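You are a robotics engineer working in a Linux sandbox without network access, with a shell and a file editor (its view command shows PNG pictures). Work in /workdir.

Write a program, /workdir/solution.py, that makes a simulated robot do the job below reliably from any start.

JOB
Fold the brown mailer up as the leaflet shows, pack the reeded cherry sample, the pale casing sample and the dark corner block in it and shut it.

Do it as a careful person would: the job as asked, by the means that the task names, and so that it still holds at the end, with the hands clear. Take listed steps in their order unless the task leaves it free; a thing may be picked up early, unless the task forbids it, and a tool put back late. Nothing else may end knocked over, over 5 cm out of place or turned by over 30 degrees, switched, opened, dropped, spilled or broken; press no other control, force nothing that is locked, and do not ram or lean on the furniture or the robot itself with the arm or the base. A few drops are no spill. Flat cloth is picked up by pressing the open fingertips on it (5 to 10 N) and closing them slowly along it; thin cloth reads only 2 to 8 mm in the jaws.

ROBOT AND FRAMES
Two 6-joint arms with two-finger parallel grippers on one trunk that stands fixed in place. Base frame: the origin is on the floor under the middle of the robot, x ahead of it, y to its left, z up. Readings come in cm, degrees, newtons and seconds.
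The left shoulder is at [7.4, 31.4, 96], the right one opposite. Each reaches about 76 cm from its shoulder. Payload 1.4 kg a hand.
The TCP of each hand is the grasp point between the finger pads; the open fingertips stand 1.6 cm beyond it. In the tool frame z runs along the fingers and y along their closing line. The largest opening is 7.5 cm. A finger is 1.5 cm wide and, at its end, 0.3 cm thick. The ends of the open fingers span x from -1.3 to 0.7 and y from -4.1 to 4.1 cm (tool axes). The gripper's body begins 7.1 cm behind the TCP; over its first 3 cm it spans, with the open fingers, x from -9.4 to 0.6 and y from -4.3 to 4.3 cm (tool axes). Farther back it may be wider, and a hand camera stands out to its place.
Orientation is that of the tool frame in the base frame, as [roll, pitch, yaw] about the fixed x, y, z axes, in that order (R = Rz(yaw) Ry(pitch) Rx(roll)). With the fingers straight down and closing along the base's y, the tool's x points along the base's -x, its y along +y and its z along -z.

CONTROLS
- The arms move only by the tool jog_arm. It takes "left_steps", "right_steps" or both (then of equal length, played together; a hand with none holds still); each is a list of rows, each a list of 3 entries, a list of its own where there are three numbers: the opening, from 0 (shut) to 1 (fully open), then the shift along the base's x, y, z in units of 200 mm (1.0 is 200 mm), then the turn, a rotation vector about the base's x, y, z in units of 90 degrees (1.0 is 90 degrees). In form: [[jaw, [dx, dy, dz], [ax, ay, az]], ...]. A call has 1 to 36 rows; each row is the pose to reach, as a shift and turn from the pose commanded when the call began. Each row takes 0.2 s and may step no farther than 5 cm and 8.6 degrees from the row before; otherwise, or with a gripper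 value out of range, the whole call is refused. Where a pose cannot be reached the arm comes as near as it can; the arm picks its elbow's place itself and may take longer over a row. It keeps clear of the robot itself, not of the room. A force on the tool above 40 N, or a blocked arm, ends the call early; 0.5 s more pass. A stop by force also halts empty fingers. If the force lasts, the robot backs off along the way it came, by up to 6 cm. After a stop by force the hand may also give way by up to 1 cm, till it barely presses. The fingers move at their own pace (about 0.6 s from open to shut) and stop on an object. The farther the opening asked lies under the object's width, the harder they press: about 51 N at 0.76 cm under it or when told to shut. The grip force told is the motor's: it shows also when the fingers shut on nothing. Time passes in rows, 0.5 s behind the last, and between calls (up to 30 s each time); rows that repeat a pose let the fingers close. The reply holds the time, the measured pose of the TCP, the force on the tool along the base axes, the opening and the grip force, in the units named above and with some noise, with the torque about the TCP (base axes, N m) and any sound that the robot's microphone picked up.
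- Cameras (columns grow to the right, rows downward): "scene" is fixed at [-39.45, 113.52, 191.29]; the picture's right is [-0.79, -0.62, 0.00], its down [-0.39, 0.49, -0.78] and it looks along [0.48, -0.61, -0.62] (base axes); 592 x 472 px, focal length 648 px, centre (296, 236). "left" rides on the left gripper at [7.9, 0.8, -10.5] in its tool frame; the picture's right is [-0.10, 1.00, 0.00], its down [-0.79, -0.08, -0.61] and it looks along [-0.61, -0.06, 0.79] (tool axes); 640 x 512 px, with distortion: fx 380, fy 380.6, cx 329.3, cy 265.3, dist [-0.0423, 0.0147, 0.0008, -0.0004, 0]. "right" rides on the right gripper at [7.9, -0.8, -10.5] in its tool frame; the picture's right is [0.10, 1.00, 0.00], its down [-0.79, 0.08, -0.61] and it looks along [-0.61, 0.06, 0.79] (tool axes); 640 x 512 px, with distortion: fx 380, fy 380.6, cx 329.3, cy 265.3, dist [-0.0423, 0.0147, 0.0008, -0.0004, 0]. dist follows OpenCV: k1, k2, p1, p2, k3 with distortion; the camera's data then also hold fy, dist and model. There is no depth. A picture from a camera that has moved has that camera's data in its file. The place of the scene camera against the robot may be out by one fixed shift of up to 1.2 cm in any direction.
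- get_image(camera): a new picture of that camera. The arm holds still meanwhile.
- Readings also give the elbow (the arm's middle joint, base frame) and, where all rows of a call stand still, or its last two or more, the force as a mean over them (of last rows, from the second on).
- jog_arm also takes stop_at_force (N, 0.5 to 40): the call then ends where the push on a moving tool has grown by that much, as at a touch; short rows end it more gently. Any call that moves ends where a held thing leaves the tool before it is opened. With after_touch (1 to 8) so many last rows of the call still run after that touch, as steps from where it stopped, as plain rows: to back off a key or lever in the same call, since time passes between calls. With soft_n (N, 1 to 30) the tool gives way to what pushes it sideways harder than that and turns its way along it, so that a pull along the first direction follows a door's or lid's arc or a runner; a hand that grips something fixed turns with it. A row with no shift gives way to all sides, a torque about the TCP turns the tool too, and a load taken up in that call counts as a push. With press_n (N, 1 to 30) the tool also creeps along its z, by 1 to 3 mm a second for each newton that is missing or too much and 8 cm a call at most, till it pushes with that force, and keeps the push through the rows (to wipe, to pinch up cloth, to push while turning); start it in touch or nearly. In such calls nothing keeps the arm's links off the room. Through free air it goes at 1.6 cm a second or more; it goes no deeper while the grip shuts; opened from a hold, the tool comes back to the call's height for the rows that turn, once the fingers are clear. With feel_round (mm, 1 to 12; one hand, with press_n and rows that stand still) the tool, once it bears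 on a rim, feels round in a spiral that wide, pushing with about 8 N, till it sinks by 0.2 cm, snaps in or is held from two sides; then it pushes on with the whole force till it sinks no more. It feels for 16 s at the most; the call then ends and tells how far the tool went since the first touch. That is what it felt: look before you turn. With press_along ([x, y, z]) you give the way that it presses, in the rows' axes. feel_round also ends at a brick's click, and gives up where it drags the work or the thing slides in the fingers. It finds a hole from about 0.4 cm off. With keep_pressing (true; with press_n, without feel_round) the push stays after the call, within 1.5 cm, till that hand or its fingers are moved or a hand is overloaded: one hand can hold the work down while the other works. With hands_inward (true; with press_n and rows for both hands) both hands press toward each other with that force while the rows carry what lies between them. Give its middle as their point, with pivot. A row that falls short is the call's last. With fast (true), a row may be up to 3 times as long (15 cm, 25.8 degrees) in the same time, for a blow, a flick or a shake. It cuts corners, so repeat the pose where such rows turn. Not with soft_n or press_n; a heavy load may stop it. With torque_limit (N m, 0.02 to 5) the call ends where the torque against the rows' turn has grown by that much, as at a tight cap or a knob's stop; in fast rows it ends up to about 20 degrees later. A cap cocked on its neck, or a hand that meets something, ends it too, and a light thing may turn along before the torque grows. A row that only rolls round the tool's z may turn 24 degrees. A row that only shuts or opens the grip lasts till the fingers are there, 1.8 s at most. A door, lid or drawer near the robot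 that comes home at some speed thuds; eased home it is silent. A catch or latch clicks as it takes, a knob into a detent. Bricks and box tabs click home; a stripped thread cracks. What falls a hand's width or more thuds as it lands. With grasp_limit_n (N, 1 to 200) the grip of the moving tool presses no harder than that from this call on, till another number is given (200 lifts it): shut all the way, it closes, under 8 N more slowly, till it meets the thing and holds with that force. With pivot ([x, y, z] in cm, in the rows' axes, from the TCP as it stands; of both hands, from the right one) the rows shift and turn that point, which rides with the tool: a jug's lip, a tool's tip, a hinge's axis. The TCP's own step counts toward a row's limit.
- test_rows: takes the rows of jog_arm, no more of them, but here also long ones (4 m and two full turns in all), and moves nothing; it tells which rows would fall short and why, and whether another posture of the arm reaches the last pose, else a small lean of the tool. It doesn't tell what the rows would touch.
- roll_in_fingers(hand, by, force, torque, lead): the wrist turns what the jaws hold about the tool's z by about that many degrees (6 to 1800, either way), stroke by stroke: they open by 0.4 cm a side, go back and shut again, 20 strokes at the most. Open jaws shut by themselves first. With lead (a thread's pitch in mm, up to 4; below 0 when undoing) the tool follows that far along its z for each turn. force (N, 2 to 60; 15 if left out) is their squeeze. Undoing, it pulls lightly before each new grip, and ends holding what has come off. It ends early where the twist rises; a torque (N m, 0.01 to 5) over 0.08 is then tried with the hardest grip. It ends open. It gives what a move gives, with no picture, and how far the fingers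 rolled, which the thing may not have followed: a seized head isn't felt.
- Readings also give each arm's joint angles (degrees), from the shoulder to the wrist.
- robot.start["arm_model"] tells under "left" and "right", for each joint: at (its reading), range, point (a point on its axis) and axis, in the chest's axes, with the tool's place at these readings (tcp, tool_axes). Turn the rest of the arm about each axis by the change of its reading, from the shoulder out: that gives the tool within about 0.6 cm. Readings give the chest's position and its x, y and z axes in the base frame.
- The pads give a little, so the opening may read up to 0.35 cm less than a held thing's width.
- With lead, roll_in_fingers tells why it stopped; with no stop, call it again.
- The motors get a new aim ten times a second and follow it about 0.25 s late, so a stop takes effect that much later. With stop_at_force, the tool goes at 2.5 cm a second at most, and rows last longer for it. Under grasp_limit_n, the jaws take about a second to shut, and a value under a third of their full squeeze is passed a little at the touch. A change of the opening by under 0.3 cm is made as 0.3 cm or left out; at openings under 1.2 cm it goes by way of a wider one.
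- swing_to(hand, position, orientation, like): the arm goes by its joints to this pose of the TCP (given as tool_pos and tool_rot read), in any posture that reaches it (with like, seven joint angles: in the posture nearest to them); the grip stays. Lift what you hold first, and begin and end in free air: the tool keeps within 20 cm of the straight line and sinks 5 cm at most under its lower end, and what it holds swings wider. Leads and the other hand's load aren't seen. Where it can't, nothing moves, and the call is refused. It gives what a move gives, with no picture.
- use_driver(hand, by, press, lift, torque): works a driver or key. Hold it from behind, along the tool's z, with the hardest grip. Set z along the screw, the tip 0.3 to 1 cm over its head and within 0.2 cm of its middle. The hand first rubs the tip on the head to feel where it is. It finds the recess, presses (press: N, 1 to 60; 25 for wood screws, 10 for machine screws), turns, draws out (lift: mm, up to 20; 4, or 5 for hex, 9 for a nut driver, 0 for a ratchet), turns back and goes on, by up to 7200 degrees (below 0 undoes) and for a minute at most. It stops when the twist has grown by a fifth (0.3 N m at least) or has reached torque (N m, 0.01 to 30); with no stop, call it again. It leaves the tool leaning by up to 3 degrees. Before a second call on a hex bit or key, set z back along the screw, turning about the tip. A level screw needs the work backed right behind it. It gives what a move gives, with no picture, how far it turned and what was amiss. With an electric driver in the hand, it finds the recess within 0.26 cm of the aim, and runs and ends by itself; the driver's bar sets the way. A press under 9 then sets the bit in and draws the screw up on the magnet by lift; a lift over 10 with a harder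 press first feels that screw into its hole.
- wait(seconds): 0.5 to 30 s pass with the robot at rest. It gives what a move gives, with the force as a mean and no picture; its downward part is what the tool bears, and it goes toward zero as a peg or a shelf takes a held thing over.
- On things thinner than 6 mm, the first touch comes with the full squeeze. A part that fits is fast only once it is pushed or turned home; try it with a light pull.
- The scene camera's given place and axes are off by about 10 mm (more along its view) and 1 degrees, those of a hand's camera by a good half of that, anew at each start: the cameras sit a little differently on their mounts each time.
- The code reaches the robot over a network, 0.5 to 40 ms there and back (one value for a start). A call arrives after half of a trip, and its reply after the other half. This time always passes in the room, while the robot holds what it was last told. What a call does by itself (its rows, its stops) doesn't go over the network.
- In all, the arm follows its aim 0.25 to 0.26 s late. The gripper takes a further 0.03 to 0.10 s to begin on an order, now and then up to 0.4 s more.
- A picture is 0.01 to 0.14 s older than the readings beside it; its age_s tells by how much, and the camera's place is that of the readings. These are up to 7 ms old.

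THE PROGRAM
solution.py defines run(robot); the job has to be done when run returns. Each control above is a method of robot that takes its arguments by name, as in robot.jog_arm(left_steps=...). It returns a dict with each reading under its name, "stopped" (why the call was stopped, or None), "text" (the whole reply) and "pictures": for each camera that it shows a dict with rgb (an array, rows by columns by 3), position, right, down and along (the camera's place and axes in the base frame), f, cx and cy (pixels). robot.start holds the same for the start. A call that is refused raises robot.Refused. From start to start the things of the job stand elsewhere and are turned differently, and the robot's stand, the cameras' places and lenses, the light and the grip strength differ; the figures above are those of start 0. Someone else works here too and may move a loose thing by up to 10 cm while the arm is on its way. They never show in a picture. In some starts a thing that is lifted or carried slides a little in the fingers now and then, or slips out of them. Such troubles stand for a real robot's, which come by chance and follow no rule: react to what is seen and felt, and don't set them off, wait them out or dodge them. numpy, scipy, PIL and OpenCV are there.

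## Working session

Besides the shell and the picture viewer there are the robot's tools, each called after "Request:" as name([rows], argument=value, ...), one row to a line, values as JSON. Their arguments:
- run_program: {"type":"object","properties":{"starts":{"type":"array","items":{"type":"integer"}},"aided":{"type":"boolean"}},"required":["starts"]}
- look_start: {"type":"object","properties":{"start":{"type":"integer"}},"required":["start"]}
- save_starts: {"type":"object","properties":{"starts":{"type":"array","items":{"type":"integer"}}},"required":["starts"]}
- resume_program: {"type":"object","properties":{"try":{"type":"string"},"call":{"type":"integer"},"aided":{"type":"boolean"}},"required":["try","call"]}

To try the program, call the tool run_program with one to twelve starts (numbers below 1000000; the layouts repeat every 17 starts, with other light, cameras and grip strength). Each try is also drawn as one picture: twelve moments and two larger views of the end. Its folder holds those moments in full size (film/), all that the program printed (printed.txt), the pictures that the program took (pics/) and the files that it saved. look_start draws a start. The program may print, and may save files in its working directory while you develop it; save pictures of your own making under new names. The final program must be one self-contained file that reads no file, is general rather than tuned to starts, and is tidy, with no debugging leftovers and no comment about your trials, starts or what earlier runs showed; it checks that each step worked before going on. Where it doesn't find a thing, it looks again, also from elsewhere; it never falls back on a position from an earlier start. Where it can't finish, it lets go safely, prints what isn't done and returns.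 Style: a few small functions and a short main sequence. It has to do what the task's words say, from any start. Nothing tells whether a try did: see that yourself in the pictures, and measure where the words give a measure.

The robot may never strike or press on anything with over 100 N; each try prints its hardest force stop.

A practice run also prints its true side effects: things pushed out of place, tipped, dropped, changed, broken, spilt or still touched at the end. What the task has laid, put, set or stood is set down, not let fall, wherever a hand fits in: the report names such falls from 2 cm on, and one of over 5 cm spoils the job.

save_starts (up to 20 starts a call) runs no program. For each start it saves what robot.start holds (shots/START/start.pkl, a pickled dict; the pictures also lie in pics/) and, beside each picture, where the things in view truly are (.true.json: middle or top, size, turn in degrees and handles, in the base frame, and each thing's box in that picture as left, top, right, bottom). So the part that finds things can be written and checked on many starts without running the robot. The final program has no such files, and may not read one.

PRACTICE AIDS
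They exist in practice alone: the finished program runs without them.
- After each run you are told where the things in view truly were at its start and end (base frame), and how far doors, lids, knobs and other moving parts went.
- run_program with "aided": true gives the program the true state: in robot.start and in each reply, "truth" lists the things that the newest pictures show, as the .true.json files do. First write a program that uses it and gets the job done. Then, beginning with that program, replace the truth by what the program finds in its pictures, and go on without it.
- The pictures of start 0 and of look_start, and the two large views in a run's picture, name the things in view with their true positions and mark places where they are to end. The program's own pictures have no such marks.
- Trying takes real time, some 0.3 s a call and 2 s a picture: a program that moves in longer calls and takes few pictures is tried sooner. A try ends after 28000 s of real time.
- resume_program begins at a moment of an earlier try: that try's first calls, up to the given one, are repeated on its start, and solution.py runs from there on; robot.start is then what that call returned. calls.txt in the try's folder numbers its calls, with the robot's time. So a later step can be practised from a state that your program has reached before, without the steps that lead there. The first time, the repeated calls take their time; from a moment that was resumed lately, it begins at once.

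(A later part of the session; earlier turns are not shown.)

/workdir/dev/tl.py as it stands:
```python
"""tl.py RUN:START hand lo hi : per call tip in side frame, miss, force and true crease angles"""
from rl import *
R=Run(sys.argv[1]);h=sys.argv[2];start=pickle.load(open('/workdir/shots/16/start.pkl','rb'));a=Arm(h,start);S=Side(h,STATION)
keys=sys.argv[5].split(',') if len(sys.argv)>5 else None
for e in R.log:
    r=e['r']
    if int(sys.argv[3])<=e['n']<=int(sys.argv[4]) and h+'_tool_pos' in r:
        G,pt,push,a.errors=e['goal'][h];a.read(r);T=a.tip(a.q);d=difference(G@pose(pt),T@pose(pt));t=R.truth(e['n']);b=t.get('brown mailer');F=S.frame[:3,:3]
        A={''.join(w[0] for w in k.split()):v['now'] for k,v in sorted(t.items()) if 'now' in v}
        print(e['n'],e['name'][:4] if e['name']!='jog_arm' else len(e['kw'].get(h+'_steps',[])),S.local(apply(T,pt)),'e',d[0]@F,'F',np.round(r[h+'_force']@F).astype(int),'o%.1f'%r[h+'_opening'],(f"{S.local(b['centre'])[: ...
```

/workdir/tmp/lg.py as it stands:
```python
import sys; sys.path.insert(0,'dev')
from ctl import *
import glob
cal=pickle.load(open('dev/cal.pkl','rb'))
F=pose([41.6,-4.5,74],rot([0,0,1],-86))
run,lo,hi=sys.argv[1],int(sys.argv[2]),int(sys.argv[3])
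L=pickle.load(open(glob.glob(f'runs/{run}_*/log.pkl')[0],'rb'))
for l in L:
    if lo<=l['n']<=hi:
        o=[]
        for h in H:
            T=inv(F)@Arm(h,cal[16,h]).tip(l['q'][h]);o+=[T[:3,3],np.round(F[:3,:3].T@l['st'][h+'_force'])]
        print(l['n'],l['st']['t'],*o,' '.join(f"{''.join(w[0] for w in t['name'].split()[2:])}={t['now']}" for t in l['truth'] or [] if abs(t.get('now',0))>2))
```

Request:
run_program(starts=[17,1,2,3], aided=true)

```text
start 17: the program ran to its end; ended at 1060 s after 589 calls; force stops 0; side effects: sample box back is still touched; picture: runs/094_start17/film.png
truly, at the start (base frame, cm): brown mailer middle [46.9, 10.9, 74.1], turned 51.0 degrees; reeded cherry sample middle [43.7, 41.3, 74.9], turned 103.0 degrees; brown mailer inside top [46.5, 11.2, 74.3], turned 51.0 degrees; pale casing sample middle [63.0, 39.2, 74.9], turned 153.0 degrees; dark corner block middle [49.8, -39.2, 74.9], turned 45.0 degrees; brown mailer left inner wall middle [34.4, -4.6, 74.1], turned to 0.0 degrees (shut 90.0, open 0.0); brown mailer left wall top middle [36.5, -1.9, 74.1], turned to 0.0 degrees (shut 90.0, open 0.0); brown mailer left back ear middle [32.6, 7.0, 74.1], turned to 0.0 degrees (shut 90.0, open 0.0); brown mailer left outer wall middle [38.7, 0.8, 74.1], turned to -0.0 degrees (shut 90.0, open 0.0); brown mailer left lid wing middle [26.3, 13.3, 74.1], turned to 0.0 degrees (shut 90.0, open 0.0); brown mailer lid middle [33.3, 21.9, 74.1], turned to -0.0 degrees (shut 90.0, open 0.0); brown mailer tuck flap middle [26.8, 27.0, 74.1], turned to -0.0 degrees (shut 90.0, open 0.0); brown mailer left front ear middle [46.1, -3.8, 74.1], turned to -0.0 degrees (shut 90.0, open 0.0); brown mailer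 back wall middle [40.0, 16.5, 74.1], turned to -0.0 degrees (shut 90.0, open 0.0); brown mailer right lid wing middle [40.1, 30.5, 74.1], turned to 0.0 degrees (shut 90.0, open 0.0); brown mailer right back ear middle [47.6, 25.7, 74.1], turned to 0.0 degrees (shut 90.0, open 0.0)
truly, at the end (base frame, cm): brown mailer middle [44.1, 4.6, 74.1], turned -54.0 degrees; reeded cherry sample middle [40.9, 9.8, 75.2], turned 120.0 degrees; brown mailer inside top [44.4, 4.8, 74.3], turned -54.0 degrees; pale casing sample middle [47.6, -0.6, 75.2], turned 129.0 degrees; dark corner block middle [43.9, 4.2, 75.2], turned 125.0 degrees; brown mailer back wall middle [48.6, 7.9, 77.3], turned to 91.2 degrees (shut 90.0, open 0.0); brown mailer lid middle [44.8, 5.2, 83.5], turned to 54.5 degrees (shut 90.0, open 0.0); brown mailer left lid wing middle [38.6, 11.4, 81.6], turned to 89.0 degrees (shut 90.0, open 0.0); brown mailer right back ear middle [52.2, -1.3, 77.1], turned to 89.5 degrees (shut 90.0, open 0.0); brown mailer left wall top middle [38.4, 12.2, 80.5], turned to 83.5 degrees (shut 90.0, open 0.0); brown mailer right lid wing middle [48.9, -2.7, 81.6], turned to 89.5 degrees (shut 90.0, open 0.0); brown mailer left inner wall middle [38.6, 11.9, 77.4], turned to 95.8 degrees (shut 90.0, open 0.0); brown mailer right wall top middle [49.7, -3.1, 80.5], turned to 84.6 degrees (shut 90.0, open 0.0); brown mailer right inner wall middle [49.5, -2.8, 77.4], turned to 94.8 degrees (shut 90.0, open 0.0); brown mailer left outer wall middle [38.2, 12.5, 77.3], turned to 89.6 degrees (shut 90.0, open 0.0); brown mailer right outer wall middle [49.9, -3.4, 77.3], turned to 89.6 degrees (shut 90.0, open 0.0)
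truly, parts that move: brown mailer left inner wall turns from 90 (shut) to 0 (open) degrees: 0 at the start, 0 to 110.1 on the way, 95.8 at the end; brown mailer left wall top turns from 90 (shut) to 0 (open) degrees: 0 at the start, 0 to 144.4 on the way, 83.5 at the end; brown mailer left back ear turns from 90 (shut) to 0 (open) degrees: 0 at the start, -77.6 to 141.2 on the way, 89.5 at the end; brown mailer left outer wall turns from 90 (shut) to 0 (open) degrees: -0 at the start, -0.5 to 90.4 on the way, 89.6 at the end; brown mailer left lid wing turns from 90 (shut) to 0 (open) degrees: 0 at the start, 0 to 153.3 on the way, 89 at the end; brown mailer lid turns from 90 (shut) to 0 (open) degrees: -0 at the start, -5.9 to 87.6 on the way, 54.5 at the end; brown mailer tuck flap turns from 90 (shut) to 0 (open) degrees: -0 at the start, -0 to 110.3 on the way, 52.2 at the end; brown mailer left front ear turns from 90 (shut) to 0 (open) degrees: -0 at the start, -0.1 to 147.1 on the way, 89.5 at the end
survey 32; make_room 120; fold_back_wall 186; fold_front_wall 196; fold_right_side 290; fold_left_side 365; pack_samples 423; fold_wings 465; FAIL 589 Trouble('the lid does not stay shut')
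real 1535 sim 1060

start 1: the program ran to its end; ended at 1004 s after 564 calls; force stops 0; side effects: none; picture: runs/094_start1/film.png
truly, at the start (base frame, cm): brown mailer middle [37.4, -6.8, 74.1], turned -102.0 degrees; reeded cherry sample middle [29.8, 17.2, 74.9], turned -6.0 degrees; brown mailer inside top [37.8, -6.9, 74.3], turned -102.0 degrees; pale casing sample middle [41.3, 30.1, 74.9], turned 88.0 degrees; dark corner block middle [37.7, -39.5, 74.9], turned 80.0 degrees; brown mailer right outer wall middle [34.7, -19.6, 74.1], turned to -0.0 degrees (shut 90.0, open 0.0); brown mailer right wall top middle [34.0, -23.0, 74.1], turned to 0.0 degrees (shut 90.0, open 0.0); brown mailer right inner wall middle [33.3, -26.3, 74.1], turned to 0.0 degrees (shut 90.0, open 0.0); brown mailer right front ear middle [26.4, -16.8, 74.1], turned to -0.0 degrees (shut 90.0, open 0.0); brown mailer right back ear middle [43.4, -20.4, 74.1], turned to 0.0 degrees (shut 90.0, open 0.0); brown mailer left front ear middle [31.4, 6.7, 74.1], turned to -0.0 degrees (shut 90.0, open 0.0); brown mailer front wall middle [28.8, -5.0, 74.1], turned to 0.0 degrees (shut 90.0, open 0.0); brown mailer back wall middle [46.0, -8.6, 74.1], turned to -0.0 degrees (shut 90.0, open 0.0); brown mailer right lid wing middle [52.2, -21.2, 74.1], turned to 0.0 degrees (shut 90.0, open 0.0); brown mailer left outer wall middle [40.1, 5.9, 74.1], turned to -0.0 degrees (shut 90.0, open 0.0); brown mailer left wall top middle [40.8, 9.3, 74.1], turned to 0.0 degrees (shut 90.0, open 0.0)
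truly, at the end (base frame, cm): brown mailer middle [41.6, 0.0, 74.1], turned -89.0 degrees; reeded cherry sample middle [41.5, 5.4, 75.2], turned 87.0 degrees; brown mailer inside top [42.0, 0.0, 74.3], turned -89.0 degrees; pale casing sample middle [42.2, -6.1, 75.2], turned 96.0 degrees; dark corner block middle [41.4, -0.3, 75.2], turned 92.0 degrees; brown mailer right wall top middle [41.8, -9.5, 80.5], turned to 83.8 degrees (shut 90.0, open 0.0); brown mailer left wall top middle [41.4, 9.5, 80.5], turned to 81.7 degrees (shut 90.0, open 0.0); brown mailer right outer wall middle [41.9, -9.8, 77.3], turned to 89.6 degrees (shut 90.0, open 0.0); brown mailer left outer wall middle [41.4, 9.9, 77.3], turned to 89.6 degrees (shut 90.0, open 0.0); brown mailer right inner wall middle [41.8, -9.1, 77.4], turned to 95.5 degrees (shut 90.0, open 0.0); brown mailer right lid wing middle [42.0, -8.7, 77.9], turned to 89.1 degrees (shut 90.0, open 0.0); brown mailer left inner wall middle [41.4, 9.2, 77.5], turned to 97.6 degrees (shut 90.0, open 0.0); brown mailer left lid wing middle [41.6, 8.8, 77.9], turned to 89.1 degrees (shut 90.0, open 0.0); brown mailer right back ear middle [44.9, -9.4, 77.1], turned to 89.5 degrees (shut 90.0, open 0.0); brown mailer front wall middle [36.0, -0.1, 77.3], turned to 89.4 degrees (shut 90.0, open 0.0); brown mailer lid middle [41.7, 0.0, 80.2], turned to 91.5 degrees (shut 90.0, open 0.0)
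truly, parts that move: brown mailer right outer wall turns from 90 (shut) to 0 (open) degrees: -0 at the start, -0.1 to 90.4 on the way, 89.6 at the end; brown mailer right wall top turns from 90 (shut) to 0 (open) degrees: 0 at the start, -0.2 to 149 on the way, 83.8 at the end; brown mailer right inner wall turns from 90 (shut) to 0 (open) degrees: 0 at the start, 0 to 111.2 on the way, 95.5 at the end; brown mailer right front ear turns from 90 (shut) to 0 (open) degrees: -0 at the start, -0 to 140.4 on the way, 89.5 at the end; brown mailer right back ear turns from 90 (shut) to 0 (open) degrees: 0 at the start, -78 to 146.4 on the way, 89.5 at the end; brown mailer left front ear turns from 90 (shut) to 0 (open) degrees: -0 at the start, -1.5 to 147.9 on the way, 89.5 at the end; brown mailer front wall turns from 90 (shut) to 0 (open) degrees: 0 at the start, -1.7 to 90.6 on the way, 89.4 at the end; brown mailer back wall turns from 90 (shut) to 0 (open) degrees: -0 at the start, -0 to 161.1 on the way, 90.9 at the end
survey 32; make_room 134; fold_back_wall 184; fold_front_wall 192; fold_right_side 284; fold_left_side 362; pack_samples 452; fold_wings 502; close_box 564; real 1459 sim 1004

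start 2: the program ran to its end; ended at 1047 s after 558 calls; force stops 0; side effects: sample box back is still touched; picture: runs/094_start2/film.png
truly, at the start (base frame, cm): brown mailer middle [42.9, -18.8, 74.1], turned -111.0 degrees; reeded cherry sample middle [66.4, 21.1, 74.9], turned 87.0 degrees; brown mailer inside top [43.2, -19.0, 74.3], turned -111.0 degrees; pale casing sample middle [56.7, 12.7, 74.9], turned 16.0 degrees; dark corner block middle [37.6, -54.4, 74.9], turned -91.0 degrees; brown mailer front wall middle [34.7, -15.6, 74.1], turned to 0.0 degrees (shut 90.0, open 0.0); brown mailer right front ear middle [30.4, -26.8, 74.1], turned to -0.0 degrees (shut 90.0, open 0.0); brown mailer right outer wall middle [38.1, -30.9, 74.1], turned to -0.0 degrees (shut 90.0, open 0.0); brown mailer left front ear middle [39.2, -4.5, 74.1], turned to -0.0 degrees (shut 90.0, open 0.0); brown mailer right wall top middle [36.9, -34.2, 74.1], turned to 0.0 degrees (shut 90.0, open 0.0); brown mailer right inner wall middle [35.6, -37.3, 74.1], turned to 0.0 degrees (shut 90.0, open 0.0); brown mailer left outer wall middle [47.6, -6.7, 74.1], turned to -0.0 degrees (shut 90.0, open 0.0); brown mailer back wall middle [51.1, -22.0, 74.1], turned to -0.0 degrees (shut 90.0, open 0.0); brown mailer right back ear middle [46.6, -33.1, 74.1], turned to 0.0 degrees (shut 90.0, open 0.0); brown mailer left wall top middle [48.9, -3.5, 74.1], turned to 0.0 degrees (shut 90.0, open 0.0); brown mailer left back ear middle [55.3, -10.8, 74.1], turned to 0.0 degrees (shut 90.0, open 0.0)
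truly, at the end (base frame, cm): brown mailer middle [44.2, 3.8, 74.1], turned -49.0 degrees; reeded cherry sample middle [40.3, 8.7, 75.2], turned 128.0 degrees; brown mailer inside top [44.5, 4.1, 74.3], turned -49.0 degrees; pale casing sample middle [48.0, -1.3, 75.2], turned 131.0 degrees; dark corner block middle [44.2, 3.5, 75.2], turned -50.0 degrees; brown mailer back wall middle [48.4, 7.5, 77.3], turned to 91.2 degrees (shut 90.0, open 0.0); brown mailer lid middle [44.9, 4.5, 83.5], turned to 54.6 degrees (shut 90.0, open 0.0); brown mailer left lid wing middle [38.1, 10.2, 81.6], turned to 88.2 degrees (shut 90.0, open 0.0); brown mailer left wall top middle [37.9, 11.0, 80.5], turned to 83.4 degrees (shut 90.0, open 0.0); brown mailer left inner wall middle [38.1, 10.7, 77.4], turned to 95.9 degrees (shut 90.0, open 0.0); brown mailer right back ear middle [52.8, -1.3, 77.1], turned to 89.5 degrees (shut 90.0, open 0.0); brown mailer left outer wall middle [37.7, 11.2, 77.3], turned to 89.6 degrees (shut 90.0, open 0.0); brown mailer right lid wing middle [49.7, -3.0, 81.6], turned to 89.0 degrees (shut 90.0, open 0.0); brown mailer right wall top middle [50.4, -3.3, 80.5], turned to 86.3 degrees (shut 90.0, open 0.0); brown mailer right inner wall middle [50.2, -3.0, 77.4], turned to 93.1 degrees (shut 90.0, open 0.0); brown mailer front wall middle [39.9, 0.1, 77.3], turned to 90.8 degrees (shut 90.0, open 0.0)
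truly, parts that move: brown mailer front wall turns from 90 (shut) to 0 (open) degrees: 0 at the start, -0.7 to 91.2 on the way, 90.8 at the end; brown mailer right front ear turns from 90 (shut) to 0 (open) degrees: -0 at the start, -0 to 143.4 on the way, 89.5 at the end; brown mailer right outer wall turns from 90 (shut) to 0 (open) degrees: -0 at the start, -0 to 90.4 on the way, 89.6 at the end; brown mailer left front ear turns from 90 (shut) to 0 (open) degrees: -0 at the start, -0.7 to 147.4 on the way, 89.5 at the end; brown mailer right wall top turns from 90 (shut) to 0 (open) degrees: 0 at the start, -0.3 to 147.1 on the way, 86.3 at the end; brown mailer right inner wall turns from 90 (shut) to 0 (open) degrees: 0 at the start, 0 to 101.4 on the way, 93.1 at the end; brown mailer left outer wall turns from 90 (shut) to 0 (open) degrees: -0 at the start, -0.4 to 90.4 on the way, 89.6 at the end; brown mailer back wall turns from 90 (shut) to 0 (open) degrees: -0 at the start, -0 to 161 on the way, 91.2 at the end
survey 30; make_room 117; fold_back_wall 163; fold_front_wall 171; fold_right_side 261; fold_left_side 338; pack_samples 402; fold_wings 447; FAIL 558 Trouble('the lid does not stay shut')
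real 1559 sim 1047

start 3: the program ran to its end; ended at 671 s after 367 calls; force stops 1, the hardest at 40 N; side effects: sample box right side is still touched; sample box right inner is still touched; sample box left inner is still touched; picture: runs/094_start3/film.png
truly, at the start (base frame, cm): brown mailer middle [42.0, -12.2, 74.1], turned 154.0 degrees; reeded cherry sample middle [28.2, 23.0, 74.9], turned -88.0 degrees; brown mailer inside top [41.8, -12.6, 74.3], turned 154.0 degrees; pale casing sample middle [51.6, 15.7, 74.9], turned -150.0 degrees; dark corner block middle [40.3, -45.6, 74.9], turned -129.0 degrees; brown mailer back wall middle [38.1, -20.1, 74.1], turned to -0.0 degrees (shut 90.0, open 0.0); brown mailer lid middle [34.3, -27.9, 74.1], turned to -0.0 degrees (shut 90.0, open 0.0); brown mailer right lid wing middle [24.4, -23.1, 74.1], turned to 0.0 degrees (shut 90.0, open 0.0); brown mailer right back ear middle [27.4, -14.8, 74.1], turned to 0.0 degrees (shut 90.0, open 0.0); brown mailer tuck flap middle [30.7, -35.3, 74.1], turned to -0.0 degrees (shut 90.0, open 0.0); brown mailer right inner wall middle [24.1, -3.5, 74.1], turned to -0.0 degrees (shut 90.0, open 0.0); brown mailer right front ear middle [35.0, 0.8, 74.1], turned to -0.0 degrees (shut 90.0, open 0.0); brown mailer right outer wall middle [30.3, -6.5, 74.1], turned to -0.0 degrees (shut 90.0, open 0.0); brown mailer right wall top middle [27.1, -5.0, 74.1], turned to -0.0 degrees (shut 90.0, open 0.0); brown mailer left lid wing middle [44.2, -32.8, 74.1], turned to 0.0 degrees (shut 90.0, open 0.0); brown mailer left back ear middle [49.0, -25.3, 74.1], turned to 0.0 degrees (shut 90.0, open 0.0)
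truly, at the end (base frame, cm): brown mailer middle [42.0, -1.0, 74.2], turned -90.0 degrees; reeded cherry sample middle [55.7, 42.6, 74.9], turned -80.0 degrees; pale casing sample middle [56.9, 34.4, 74.9], turned -85.0 degrees; dark corner block middle [40.3, -45.6, 74.9], turned -129.0 degrees; brown mailer right inner wall middle [42.1, -10.2, 77.4], turned to 92.7 degrees (shut 90.0, open 0.0); brown mailer right outer wall middle [42.1, -10.9, 77.3], turned to 90.0 degrees (shut 90.0, open 0.0); brown mailer left inner wall middle [42.0, 5.4, 78.9], turned to 19.2 degrees (shut 90.0, open 0.0); brown mailer right front ear middle [38.9, -10.6, 77.2], turned to 89.6 degrees (shut 90.0, open 0.0); brown mailer right wall top middle [42.1, -10.5, 80.5], turned to 87.8 degrees (shut 90.0, open 0.0); brown mailer left wall top middle [42.0, 8.4, 80.4], turned to 99.1 degrees (shut 90.0, open 0.0); brown mailer left outer wall middle [42.0, 8.8, 77.3], turned to 90.4 degrees (shut 90.0, open 0.0); brown mailer left front ear middle [38.8, 8.4, 77.2], turned to 89.9 degrees (shut 90.0, open 0.0); brown mailer right back ear middle [45.3, -10.5, 77.2], turned to 89.6 degrees (shut 90.0, open 0.0); brown mailer front wall middle [36.4, -1.1, 77.3], turned to 89.5 degrees (shut 90.0, open 0.0); brown mailer back wall middle [47.8, -1.0, 77.3], turned to 88.6 degrees (shut 90.0, open 0.0); brown mailer left lid wing middle [47.9, 10.0, 86.0], turned to 0.2 degrees (shut 90.0, open 0.0)
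truly, parts that move: brown mailer back wall turns from 90 (shut) to 0 (open) degrees: -0 at the start, -0 to 161.2 on the way, 88.6 at the end; brown mailer lid turns from 90 (shut) to 0 (open) degrees: -0 at the start, -0 to 1.3 on the way, 0.3 at the end; brown mailer right lid wing turns from 90 (shut) to 0 (open) degrees: 0 at the start, 0 to 3.6 on the way, 1 at the end; brown mailer right back ear turns from 90 (shut) to 0 (open) degrees: 0 at the start, -78.5 to 148.8 on the way, 89.6 at the end; brown mailer tuck flap turns from 90 (shut) to 0 (open) degrees: -0 at the start, -0 to 0.6 on the way, 0.5 at the end; brown mailer right inner wall turns from 90 (shut) to 0 (open) degrees: -0 at the start, -0 to 111.3 on the way, 92.7 at the end; brown mailer right front ear turns from 90 (shut) to 0 (open) degrees: -0 at the start, -0 to 143.5 on the way, 89.6 at the end; brown mailer right outer wall turns from 90 (shut) to 0 (open) degrees: -0 at the start, -0.1 to 90.4 on the way, 90 at the end
survey 32; make_room 143; fold_back_wall 192; fold_front_wall 202; fold_right_side 293; FAIL 367 Hitch('left hand out of reach, approached as far as the arm can')
real 1018 sim 671
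```

```bash
cd /workdir; for s in 17 2; do echo == $s; python dev/lg.py 94:$s | awk '/STEP fold_wings/{f=1} f' | head -12 | cut -c1-170; done; python dev/lg.py 94:3 | awk '/STEP fold_right/{f=1} f' | cut -c1-170; K=bw,l,tf,rlw,llw; python dev/tl.py 94:17 right 488 525 $K
```

```text
== 17
465 STEP fold_wings real 1236
467 l 71 42.5,0.3 -88.3 | 42.6,0.4,74.1 -90 t0 l=-0/- | lwt=83 rwt=84
474 r 62/63 42.6,0.1 -89.0 | 42.3,0.4,74.1 -88 t0 l=-1/- t=3/- | lwt=83
493 r 58/58/55/58 43.2,0.7 -87.6 | 43.0,0.9,74.1 -87 t0 l=-3/- t=61/58 | lwt=83
493 done crease_tuck True [0.0, 0.0]
534 r 79/80/81/81/17 43.9,1.2 -79.7 | 43.9,1.5,74.1 -79 t0 l=55/54 | lwt=83 tf=50
558 r 30/30/31/74/22 44.5,3.9 -58.5 | 44.3,4.3,74.1 -58 t0 l=56/54 | lwt=83 rwt=84
589 r 77/74/77/77/21 44.6,4.4 -53.0 | 44.1,4.6,74.1 -54 t0 l=55/54 | lwt=84 rwt=85
589   trouble in shut_lid the lid does not stay shut
589 Traceback (most recent call last):
  drv.py", line 65, in drive
  main.py", line 1548, in close_box
== 2
447 STEP fold_wings real 1262
449 l 69 42.1,0.5 -87.2 | 43.1,0.2,74.1 -90 t0 l=-1/- | lwt=83 rwt=85
455 r 57/58 42.2,-0.1 -87.5 | 42.6,0.1,74.1 -87 t0 l=-2/- t=2/- | lwt=83
470 r 60/60/54/60 42.5,0.2 -85.7 | 42.9,0.4,74.1 -86 t0 l=-2/- t=60/59 | lwt=83
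470 done crease_tuck True [0.0, 0.0]
508 r 74/71/71/70/16 43.7,1.1 -77.3 | 44.0,1.2,74.1 -76 t0 l=57/54 | lwt=83 tf=53
532 r 24/28/41/69/21 43.6,3.1 -55.6 | 44.2,3.5,74.1 -55 t0 l=55/54 | lwt=83
558 r 36/62/58/61/23/61 44.5,4.1 -50.9 | 44.2,3.8,74.1 -49 t0 l=57/55 | lwt=83 rwt=86
558   trouble in shut_lid the lid does not stay shut
558 Traceback (most recent call last):
  drv.py", line 65, in drive
  main.py", line 1548, in close_box
293 STEP fold_right_side real 826
295 l 67 42.9,-0.4 -89.4 | 42.1,-0.7,74.2 -90 t0 b=89/88 | rwt=85
315 l 73 42.5,-0.4 -90.4 | 42.0,-0.7,74.2 -90 t0 b=88/88 | lbe=83 rwt=85
315 scan left back ear 82
330 l 54/55 42.6,-0.9 -89.2 | 42.2,-1.2,74.2 -90 t0 b=88/88 | lbe=83 rwt=86
330 scan left top 86
347 l 60/62 43.,-0.7 -90.6 | 42.4,-0.9,74.1 -91 t0 b=89/88 | rwt=86
347 scan left front ear 86
347 done straighten_back  [0.0, 0.88]
359 l 66 42.6,-1.3 -89.5 | 42.1,-1.3,74.2 -90 t0 b=88/88 | lwt=86
359 scan left outer 46
359 done straighten_back  [0.0, 0.9]
366   trouble in move left hand out of reach, approached as far as the arm can
367   trouble in move left hand out of reach, approached as far as the arm can
367   trouble in let_go left hand out of reach, approached as far as the arm can
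367   trouble in lock_inner_wall left hand out of reach, approached as far as the arm can
367 Traceback (most recent call last):
  main.py", line 693, in repeated
  main.py", line 1300, in lock_inner_wall
  main.py", line 314, in go
  drv.py", line 42, in g
  main.py", line 319, in move
  main.py", line 353, in play
main.Hitch: left hand out of reach, approached as far as the arm can
  drv.py", line 65, in drive
  main.py", line 1340, in fold_left_side
  main.py", line 1323, in fold_side
  drv.py", line 42, in g
  main.py", line 697, in repeated
  drv.py", line 42, in g
  main.py", line 684, in let_go
  main.py", line 314, in go
  drv.py", line 42, in g
  main.py", line 319, in move
  main.py", line 353, in play
main.Hitch: left hand out of reach, approached as far as the arm can
488 2 [ 3.1  5.7 17.7] e [-0.2 -0.   0.8] F [ 2 -1  0] o0.2 [-0.9 -0.3] -87 t6 bw=90 llw=91 l=-6 rlw=94 tf=98  
489 wait [ 3.1  5.7 17.7] e [-0.2 -0.   0.7] F [-1 -1  1] o0.2 [-0.9 -0.3] -87 t5 bw=90 llw=91 l=-6 rlw=94 tf=98  
490 13 [ 8.1 -1.  21.4] e [-0.2  0.1  0.3] F [-2  3 -1] o3.0 [-0.9  0. ] -87 t0 bw=90 llw=91 l=-1 rlw=94 tf=58  
491 13 [18.7 -2.1 24.8] e [-0.2 -0.1 -0.2] F [-1 -3 -1] o6.0 [-0.9  0. ] -87 t0 bw=90 llw=91 l=-1 rlw=94 tf=58  
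492 8 [22.3 -7.1 17.9] e [-0.1 -0.1 -0.1] F [-1  2  2] o0.0 [-0.9  0. ] -87 t0 bw=90 llw=91 l=-1 rlw=94 tf=58  
494 15 [10.4  1.6 23.8] e [ 0.1 -0.  -0.2] F [ 1 -3  0] o6.0 [-0.9  0. ] -87 t0 bw=90 llw=90 l=-1 rlw=94 tf=58  
495 6 [ 1.4  3.6 20. ] e [ 0.3  0.  -0.4] F [-2  6  2] o6.0 [-0.9 -0.1] -87 t0 bw=90 llw=90 l=-1 rlw=94 tf=58  
496 2 [ 1.1  3.5 20.3] e [-0.1 -0.  -0.1] F [-1  5  1] o6.0 [-0.9 -0.1] -87 t0 bw=90 llw=90 l=-1 rlw=94 tf=58  
497 9 [ 0.9  2.1 17.3] e [-0.3  0.1  1. ] F [ 3 -6  3] o6.0 [-0.9 -0.1] -87 t0 bw=91 llw=90 l=10 rlw=94 tf=84  
498 2 [ 0.9  2.  17.1] e [-0.3 -0.   0.7] F [ 2 -5  4] o6.0 [-0.9 -0.1] -87 t0 bw=91 llw=90 l=10 rlw=94 tf=90  
499 2 [ 0.9  2.  17. ] e [-0.3 -0.   0.7] F [0 0 6] o6.0 [-0.9 -0.1] -87 t0 bw=91 llw=90 l=10 rlw=94 tf=91  
500 2 [ 1.   1.9 16.8] e [-0.2 -0.1  0.4] F [ 0 -3  6] o6.0 [-0.9 -0.1] -87 t0 bw=91 llw=90 l=11 rlw=94 tf=95  
501 2 [ 1.   1.7 16.4] e [-0.2 -0.3  0. ] F [ 1 -6  5] o6.0 [-0.9 -0.1] -87 t0 bw=91 llw=90 l=12 rlw=94 tf=103  
502 3 [ 0.8  1.6 16.2] e [-0.4 -0.3 -0.1] F [-1  4  6] o3.7 [-0.9 -0.1] -87 t0 bw=91 llw=90 l=12 rlw=94 tf=110  
503 7 [ 1.2 -2.3 13.6] e [-0.1 -1.6 -1. ] F [-2  4  4] o3.7 [-0.9 -0.1] -87 t0 bw=91 llw=90 l=38 rlw=94 tf=102  
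504 2 [ 1.6 -1.8 13.6] e [ 0.3 -1.1 -1. ] F [ 0 -4  2] o3.7 [-0.8  0.6] -83 t0 bw=91 llw=90 l=38 rlw=94 tf=97  
505 2 [ 1.6 -1.4 14. ] e [ 0.2 -0.7 -0.6] F [ 0 -2  2] o3.7 [-0.8  0.6] -83 t0 bw=91 llw=90 l=36 rlw=94 tf=96  
506 2 [ 1.5 -1.1 14.4] e [ 0.2 -0.4 -0.2] F [ 0 -1  2] o3.7 [-0.8  0.6] -83 t0 bw=91 llw=90 l=33 rlw=94 tf=96  
507 2 [ 1.5 -0.8 14.6] e [ 0.2 -0.1  0. ] F [ 0 -3  2] o3.7 [-0.8  0.6] -83 t0 bw=91 llw=90 l=31 rlw=94 tf=96  
508 8 [ 1.7 -2.8 12. ] e [0.2 0.3 0.1] F [-1  1  4] o3.7 [-0.8  0.7] -82 t0 bw=91 llw=90 l=48 rlw=94 tf=100  
509 2 [ 1.7 -2.9 11.7] e [ 0.3  0.2 -0.1] F [ 2 -4  4] o3.7 [-0.8  0.9] -80 t0 bw=91 llw=90 l=45 rlw=94 tf=99  
510 2 [ 1.6 -2.9 11.8] e [ 0.2  0.2 -0. ] F [0 0 2] o3.7 [-0.8  0.9] -80 t0 bw=91 llw=90 l=45 rlw=94 tf=99  
511 2 [ 1.6 -2.9 11.8] e [ 0.2  0.2 -0. ] F [ 0 -1  1] o3.7 [-0.8  0.9] -80 t0 bw=91 llw=90 l=45 rlw=94 tf=99  
512 2 [ 1.6 -2.9 11.8] e [ 0.1  0.2 -0. ] F [ 1 -1  1] o3.7 [-0.8  0.9] -80 t0 bw=91 llw=90 l=45 rlw=94 tf=99  
513 5 [ 1.7 -3.6  9.8] e [ 0.2  0.4 -0. ] F [ 1 -2  6] o3.7 [-0.9  1. ] -80 t0 bw=91 llw=90 l=55 rlw=94 tf=100  
514 2 [ 1.7 -3.7  9.9] e [0.2 0.3 0. ] F [-1  2  2] o3.7 [-0.9  1. ] -80 t0 bw=91 llw=90 l=55 rlw=94 tf=100  
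515 2 [ 1.6 -3.8  9.8] e [ 0.2  0.2 -0. ] F [0 1 0] o3.7 [-0.9  1. ] -80 t0 bw=91 llw=90 l=56 rlw=94 tf=99  
516 2 [ 1.6 -3.8  9.8] e [ 0.1  0.2 -0. ] F [ 1  0 -1] o3.7 [-0.9  1. ] -80 t0 bw=91 llw=90 l=56 rlw=94 tf=99  
517 2 [ 1.6 -3.8  9.8] e [ 0.1  0.2 -0. ] F [ 1  0 -1] o3.7 [-0.9  1. ] -80 t0 bw=91 llw=90 l=56 rlw=94 tf=99  
518 3 [ 1.7 -4.5  8.1] e [ 0.2 -0.1 -0.4] F [ 1 -1  4] o4.0 [-1.  1.] -80 t0 bw=91 llw=90 l=66 rlw=94 tf=91  
519 2 [ 1.7 -4.5  8.1] e [ 0.2 -0.1 -0.3] F [0 2 0] o4.0 [-1.  1.] -80 t0 bw=91 llw=90 l=66 rlw=94 tf=91  
520 2 [ 1.6 -4.5  8.3] e [ 0.1 -0.1 -0.2] F [ 2 -1 -1] o4.0 [-1.  1.] -80 t0 bw=91 llw=90 l=65 rlw=94 tf=90  
521 2 [ 1.6 -4.5  8.3] e [ 0.1 -0.1 -0.1] F [1 0 0] o4.0 [-1.  1.] -79 t0 bw=91 llw=90 l=65 rlw=94 tf=90  
522 3 [ 1.6 -4.7  6.7] e [ 0.1 -0.1 -0.2] F [ 1 -1  4] o4.0 [-1.2  1.1] -79 t0 bw=91 llw=90 l=73 rlw=94 tf=87  
523 2 [ 1.6 -4.7  6.8] e [ 0.1 -0.1 -0.1] F [0 1 0] o4.0 [-1.2  1.1] -79 t0 bw=91 llw=90 l=73 rlw=94 tf=87  
524 13 [ 0.9 -1.1 10.1] e [-0.5  1.   0.8] F [-2  3  1] o6.0 [-1.2  1. ] -78 t0 bw=91 llw=90 l=67 rlw=94 tf=61  
525 2 [ 1.  -1.4  9.9] e [-0.4  0.7  0.6] F [1 0 2] o6.0 [-1.2  0.8] -79 t0 bw=91 llw=90 l=69 rlw=94 tf=61  
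```

```bash
cd /workdir; ls; wc -l src/*.py dev/main.py; cat src/a_core.py
```

```text
dev
pics
runs
shots
solution.py
src
start0
tmp
   355 src/a_core.py
   248 src/b_eye.py
   392 src/c_setup.py
   350 src/d_fold.py
   233 src/e_pack.py
  1578 dev/main.py
  3156 total
"""Folds the brown mailer, packs the three wood samples in it and shuts it.

Lengths are in cm, angles in degrees and forces in N. Places are given in the robot's base
frame, but with heights counted from the table top.
"""
import contextlib
import itertools
import re
from collections import namedtuple

import cv2
import numpy as np
from scipy.ndimage import gaussian_filter1d, map_coordinates
from scipy.optimize import least_squares
from scipy.spatial.transform import Rotation

HANDS = ('left', 'right')
SIGN = {'left': 1, 'right': -1}
OTHER = {'left': 'right', 'right': 'left'}
TABLE_HEIGHT = 74  # nominal; the calibration takes up the difference


class Trouble(Exception):
    """A step did not go as it should."""


class Hitch(Trouble):
    """A move was stopped, refused or out of reach."""


# ---------------------------------------------------------------- geometry

X, Y, Z = np.eye(3)
ORIGIN = np.zeros(3)
inv, norm = np.linalg.inv, np.linalg.norm


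def vec(*values):
    return np.array(values, float)


def cos(angle):
    return np.cos(np.radians(angle))


def sin(angle):
    return np.sin(np.radians(angle))


def unit(v):
    return v / (norm(v, axis=-1, keepdims=True) + 1e-12)


def wrap(angle, period=360):
    return (angle + period / 2) % period - period / 2


def bearing(v):
    return np.degrees(np.arctan2(v[1], v[0]))


def rot(axis, angle):
    x, y, z = axis
    cross = np.array([[0, -z, y], [z, 0, -x], [-y, x, 0]])
    return np.eye(3) + sin(angle) * cross + (1 - cos(angle)) * cross @ cross


def rotvec(R):
    return Rotation.from_matrix(R).as_rotvec(degrees=True)


def pose(p=ORIGIN, R=np.eye(3)):
    T = np.eye(4)
    T[:3, :3], T[:3, 3] = R, p
    return T


def twist(v):
    """The pose of a shift v[:3] and a rotation vector v[3:]."""
    return pose(v[:3], rot(unit(v[3:]), norm(v[3:])))


def flat_pose(x, y, yaw=0):
    return pose([x, y, 0], rot(Z, yaw))


def spoke(angle):
    """The way a panel points, outward and up, when it is raised by this angle."""
    return vec(cos(angle), 0, sin(angle))


def hinged(point, axis, angle):
    R = rot(axis, angle)
    return pose(point - R @ point, R)


def apply(T, points):
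    return np.asarray(points, float) @ T[:3, :3].T + T[:3, 3]


def difference(a, b):
    """Shift and rotation vector that lead from pose a to pose b."""
    return b[:3, 3] - a[:3, 3], rotvec(b[:3, :3] @ a[:3, :3].T)


def blend(a, b, share):
    shift, turn = difference(a, b)
    return pose(a[:3, 3] + shift * share, rot(unit(turn), norm(turn) * share) @ a[:3, :3])


# ---------------------------------------------------------------- hand poses

# A waypoint: the pose T of a point of the hand (counted from between the fingertips), the force
# that the hand is to exert there, and the gap between the fingers.
Way = namedtuple('Way', 'T point push gap')
FULL_GAP = 7.5


def tool(tilt=0, lean=0, spin=0, yaw=0):
    """Fingers down and the camera on the robot's side; then the camera is spun toward the middle,
    and the top of the hand is leaned toward the robot and tilted outward."""
    down = np.column_stack([-Y, -X, -Z])
    return rot(Y, tilt) @ rot(Z, yaw) @ rot(X, lean) @ rot(Z, -spin) @ down


def pad(gap, x=0):
    """The tip of the outer finger, which with spin -90 is the far one; -pad() is the other."""
    return vec(x, -gap / 2, 0)


class Side:
    """Makes waypoints in one hand's half of the table, so that a step serves for either hand.

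    Its axes are outward, away from the robot and up, squared to the given pose."""

    def __init__(self, hand, centre):
        quarters = round(bearing(centre[:, 0]) / 90) + 1
        self.hand = hand
        self.mirror = np.diag([1, -SIGN[hand], 1, 1])
        self.frame = centre @ pose(R=rot(Z, -90 * quarters) @ np.diag([-SIGN[hand], 1, 1]))

    def __call__(self, p, R, push=ORIGIN, gap=0, point=ORIGIN):
        return Way(self.frame @ pose(p, R) @ self.mirror, self.mirror[:3, :3] @ point,
                   self.frame[:3, :3] @ push, gap)

    def local(self, p):
        return apply(inv(self.frame), p)


# ---------------------------------------------------------------- arms

TIP = pose([0, 0, 1.6])
JOINT_RANGE = vec([-148, -88, 2, -88, 2, -118], [173, 118, 175, 88, 178, 118])
WORK_RANGE = vec([-140, -80, 25, -84, 6, -114], [165, 112, 168, 84, 174, 114])
STIFFNESS = vec(80, 80, 80, 10, 10, 10)  # N m / rad
FRICTION = vec(.2, .75, .45, .35, .35, .35)  # by how much a moving joint trails its aim


def shoulder(hand):
    return vec(6, 30 * SIGN[hand])


def forward(hand, q):
    """The pose between the fingertips for joint angles q, with each joint's place and axis."""
    s = SIGN[hand]
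    points = vec([6, 0, 91.91], [8, 0, 96], [8, 0, 122.4], [32.5, 0, 128.4], [39.9, 0, 132.35],
                 [43.43, 0, 128.4], [58.13, 0, 124]) + [0, 30 * s, -TABLE_HEIGHT]
    T, places, axes = np.eye(4), [], []
    for point, axis, angle in zip(points, (-s * Z, Y, Y, Y, s * Z, -s * X), q - [0, 0, 90, 0, 90, 0]):
        places.append(apply(T, point))
        axes.append(T[:3, :3] @ axis)
        T = T @ hinged(point, axis, angle)
    return T @ pose(points[6], rot(Y, 90)), np.array(places), np.array(axes)


def inverse(hand, goal, q, point, limits):
    """Joint angles near q that bring the hand's point to the goal, and by how much they miss."""
    for _ in range(40):
        T, places, axes = forward(hand, q)
        T = T @ pose(point)
        shift, turn = difference(T, goal)
        miss = np.r_[shift, 5 * np.radians(turn)]
        jacobian = np.vstack([np.cross(axes, T[:3, 3] - places).T, 5 * axes.T])
        for _ in range(3):
            step = np.degrees(np.linalg.solve(jacobian.T @ jacobian + .3 * np.eye(6), jacobian.T @ miss))
            jacobian[:, (q <= limits[0]) & (step < 0) | (q >= limits[1]) & (step > 0)] = 0
        q = np.clip(q + step / max(1, abs(step).max() / 15), *limits)
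        if abs(step).max() < .02:
            break
    return q, norm(miss)


class Arm:
    """One arm, with the errors of its readings and the give and friction of its joints."""

    def __init__(self, hand, start):
        self.hand = hand
        self.errors = np.zeros(15)  # of the joint zeros, the camera mount and the shoulder's place
        self.heading, self.point = np.zeros(6), ORIGIN
        self.read(start)
        self.mount = inv(self.reading @ TIP) @ camera_pose(start['pictures'][hand])
        self.sent, self.goal, self.bias = self.reading, self.q, np.zeros(6)
        self.gap, self.push = min(self.opening, FULL_GAP), ORIGIN
        self.adrift = True  # whether the robot's commanded pose is only roughly known

    def read(self, reply):
        p, angles, joints, self.opening = (
            reply[f'{self.hand}_{key}'] for key in ('tool_pos', 'tool_rot', 'joint angles', 'opening'))
        self.reading = pose(p - TABLE_HEIGHT * Z, Rotation.from_euler('xyz', angles, degrees=True).as_matrix())
        self.q = inverse(self.hand, self.reading @ TIP, np.delete(joints, 2), ORIGIN, JOINT_RANGE)[0]

    def tip(self, q, errors=None):
        errors = self.errors if errors is None else errors
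        return pose(errors[12:]) @ forward(self.hand, q + errors[:6])[0]

    def camera(self, q, errors=None):
        errors = self.errors if errors is None else errors
        return self.tip(q, errors) @ self.mount @ twist(errors[6:12])

    def place(self):
        """Where the point of the last waypoint has got to."""
        return apply(self.tip(self.q), self.point)

    def solve(self, T, point, q=None):
        if q is None:
            q = vec(-SIGN[self.hand] * bearing(T[:2, 3] - shoulder(self.hand)), 40, 90, 45, 90, 0)
        zeros = self.errors[:6]
        q, miss = inverse(self.hand, pose(-self.errors[12:]) @ T, q + zeros, point, WORK_RANGE + zeros)
        return q - zeros, miss

    def reaches(self, way):
        q, miss = self.solve(way.T, way.point)
        return miss < .1 and q[2] > 33

    def row(self, q, motion):
        """The command that brings the joints to q against their friction and the wanted push."""
        self.heading = np.where(abs(motion) > .04, np.sign(motion), self.heading)
        T, places, axes = forward(self.hand, q)
        give = np.degrees(np.cross(axes, apply(T, self.point) - places) @ self.push / 100 / STIFFNESS)
        aim = np.clip(q + self.bias + self.heading * FRICTION + give, *JOINT_RANGE)
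        return forward(self.hand, aim)[0] @ inv(TIP), self.gap

    def plan(self, ways, step, turn):
        rows, before = [], self.q
        for way in ways:
            start, push, gap = self.tip(self.goal) @ pose(way.point), self.push, self.gap
            shift, angle = difference(start, way.T)
            count = int(np.ceil(max(1, norm(shift) / step, norm(angle) / turn, norm(way.push - push) / 3)))
            self.point = way.point
            for share in np.arange(1, count + 1) / count:
                q, miss = self.solve(blend(start, way.T, share), way.point, self.goal)
                if miss > 1.5:
                    raise Hitch(f'the {self.hand} hand does not reach {way.T[:3, 3].round()}')
                self.push, self.gap = push + (way.push - push) * share, gap + (way.gap - gap) * share
                rows.append(self.row(q, q - before))
                self.goal = before = q
        return rows

    def correct(self, tolerance):
        """Rows that aim beyond the goal by part of what is still missing."""
        if norm(difference(self.tip(self.q), self.tip(self.goal))[0]) <= tolerance:
            return []
        lag = self.goal - self.q
        lag[abs(lag) <= [.04, .04, .06, .1, .12, .3]] = 0
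        change, rows = lag * np.where(np.sign(lag) == self.heading, .3, .05), []
        for _ in range(2):
            self.bias = np.clip(self.bias + change, -8, 8)
            rows.append(self.row(self.goal, lag))
        return rows


class Rig:
    """The robot: moves its hands along waypoints and takes pictures."""

    def __init__(self, robot):
        self.robot, self.clicks = robot, 0
        self.arms = {hand: Arm(hand, robot.start) for hand in HANDS}

    def call(self, control, **arguments):
        try:
            reply = getattr(self.robot, control)(**arguments)
        except self.robot.Refused as refusal:
            raise Hitch(f'{control} was refused: {refusal}')
        self.clicks += str(reply.get('heard')).count('click')
        for hand, arm in self.arms.items():
            if f'{hand}_tool_pos' in reply:
                arm.read(reply)
        return reply

    def wait(self, seconds):
        self.call('wait', seconds=seconds)

    def look(self, hand):
        """Takes a picture. As the hand is in free air then, its commanded pose is set anew if need be."""
        arm = self.arms[hand]
        if arm.adrift:
            angles = Rotation.from_matrix(arm.sent[:3, :3]).as_euler('xyz', degrees=True)
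            self.call('swing_to', hand=hand, position=(arm.sent[:3, 3] + TABLE_HEIGHT * Z).tolist(),
                      orientation=angles.tolist(), like=np.insert(arm.q, 2, 0).tolist())
            arm.adrift = False
        return Picture(self.call('get_image', camera=hand)['pictures'][hand], arm.camera(arm.q))

    def jaws(self, hand, gap, force=200):
        """Moves the fingers alone, and limits their force from now on."""
        self.arms[hand].gap = gap
        self.call('jog_arm', grasp_limit_n=force, **{f'{hand}_steps': [[gap / FULL_GAP, [0] * 3, [0] * 3]] * 5})

    def relax(self, *hands):
        """Forgets the corrections that were made for a load."""
        for hand in hands or HANDS:
            self.arms[hand].bias = np.zeros(6)

    def go(self, hand, *ways, **options):
        self.move({hand: ways}, **options)

    def move(self, paths, step=2.5, turn=7, within=None, tries=4):
        """Moves along the paths; with `within`, closes in on their ends to that distance."""
        try:
            self.play({hand: self.arms[hand].plan(ways, step, turn) for hand, ways in paths.items()})
            for _ in range(tries if within else 0):
                self.play({hand: self.arms[hand].correct(within) for hand in paths})
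        except Hitch:
            self.relax(*paths)
            for hand in paths:
                self.arms[hand].goal, self.arms[hand].push = self.arms[hand].q, ORIGIN
            raise

    def play(self, rows):
        """Plays the hands' rows together, split up to the robot's limits."""
        hands = [hand for hand in rows if rows[hand]]
        fine, before = [], [self.arms[hand].sent for hand in hands]
        for i in range(max(map(len, rows.values()))):
            poses, gaps = zip(*(rows[hand][min(i, len(rows[hand]) - 1)] for hand in hands))
            count = 1 + int(max(max(norm(shift) / 4.8, norm(turn) / 8.3)
                                for shift, turn in map(difference, before, poses)))
            fine += [[(blend(a, b, (k + 1) / count), gap) for a, b, gap in zip(before, poses, gaps)]
                     for k in range(count)]
            before = poses
        for first in range(0, len(fine), 36):
            steps = {}
            for hand, part in zip(hands, zip(*fine[first:first + 36])):
                arm = self.arms[hand]
                changes = [(gap, *difference(arm.sent, T)) for T, gap in part]
                steps[f'{hand}_steps'] = [[float(np.clip(gap / FULL_GAP, 0, 1)), (shift / 20).tolist(),
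                                           (turn / 90).tolist()] for gap, shift, turn in changes]
                arm.sent = part[-1][0]
            reply = self.call('jog_arm', **steps)
            stop = reply['stopped'] or next((key for key in reply if 'out of reach' in key), None)
            if stop:
                for hand in hands:
                    self.arms[hand].sent, self.arms[hand].adrift = self.arms[hand].reading, True
                if 'held thing left' not in stop:
                    raise Hitch(stop)
                done = first + int(re.search(r'row (\d+)', stop).group(1)) - 1
                return self.play(dict(zip(hands, zip(*fine[done:]))))
```

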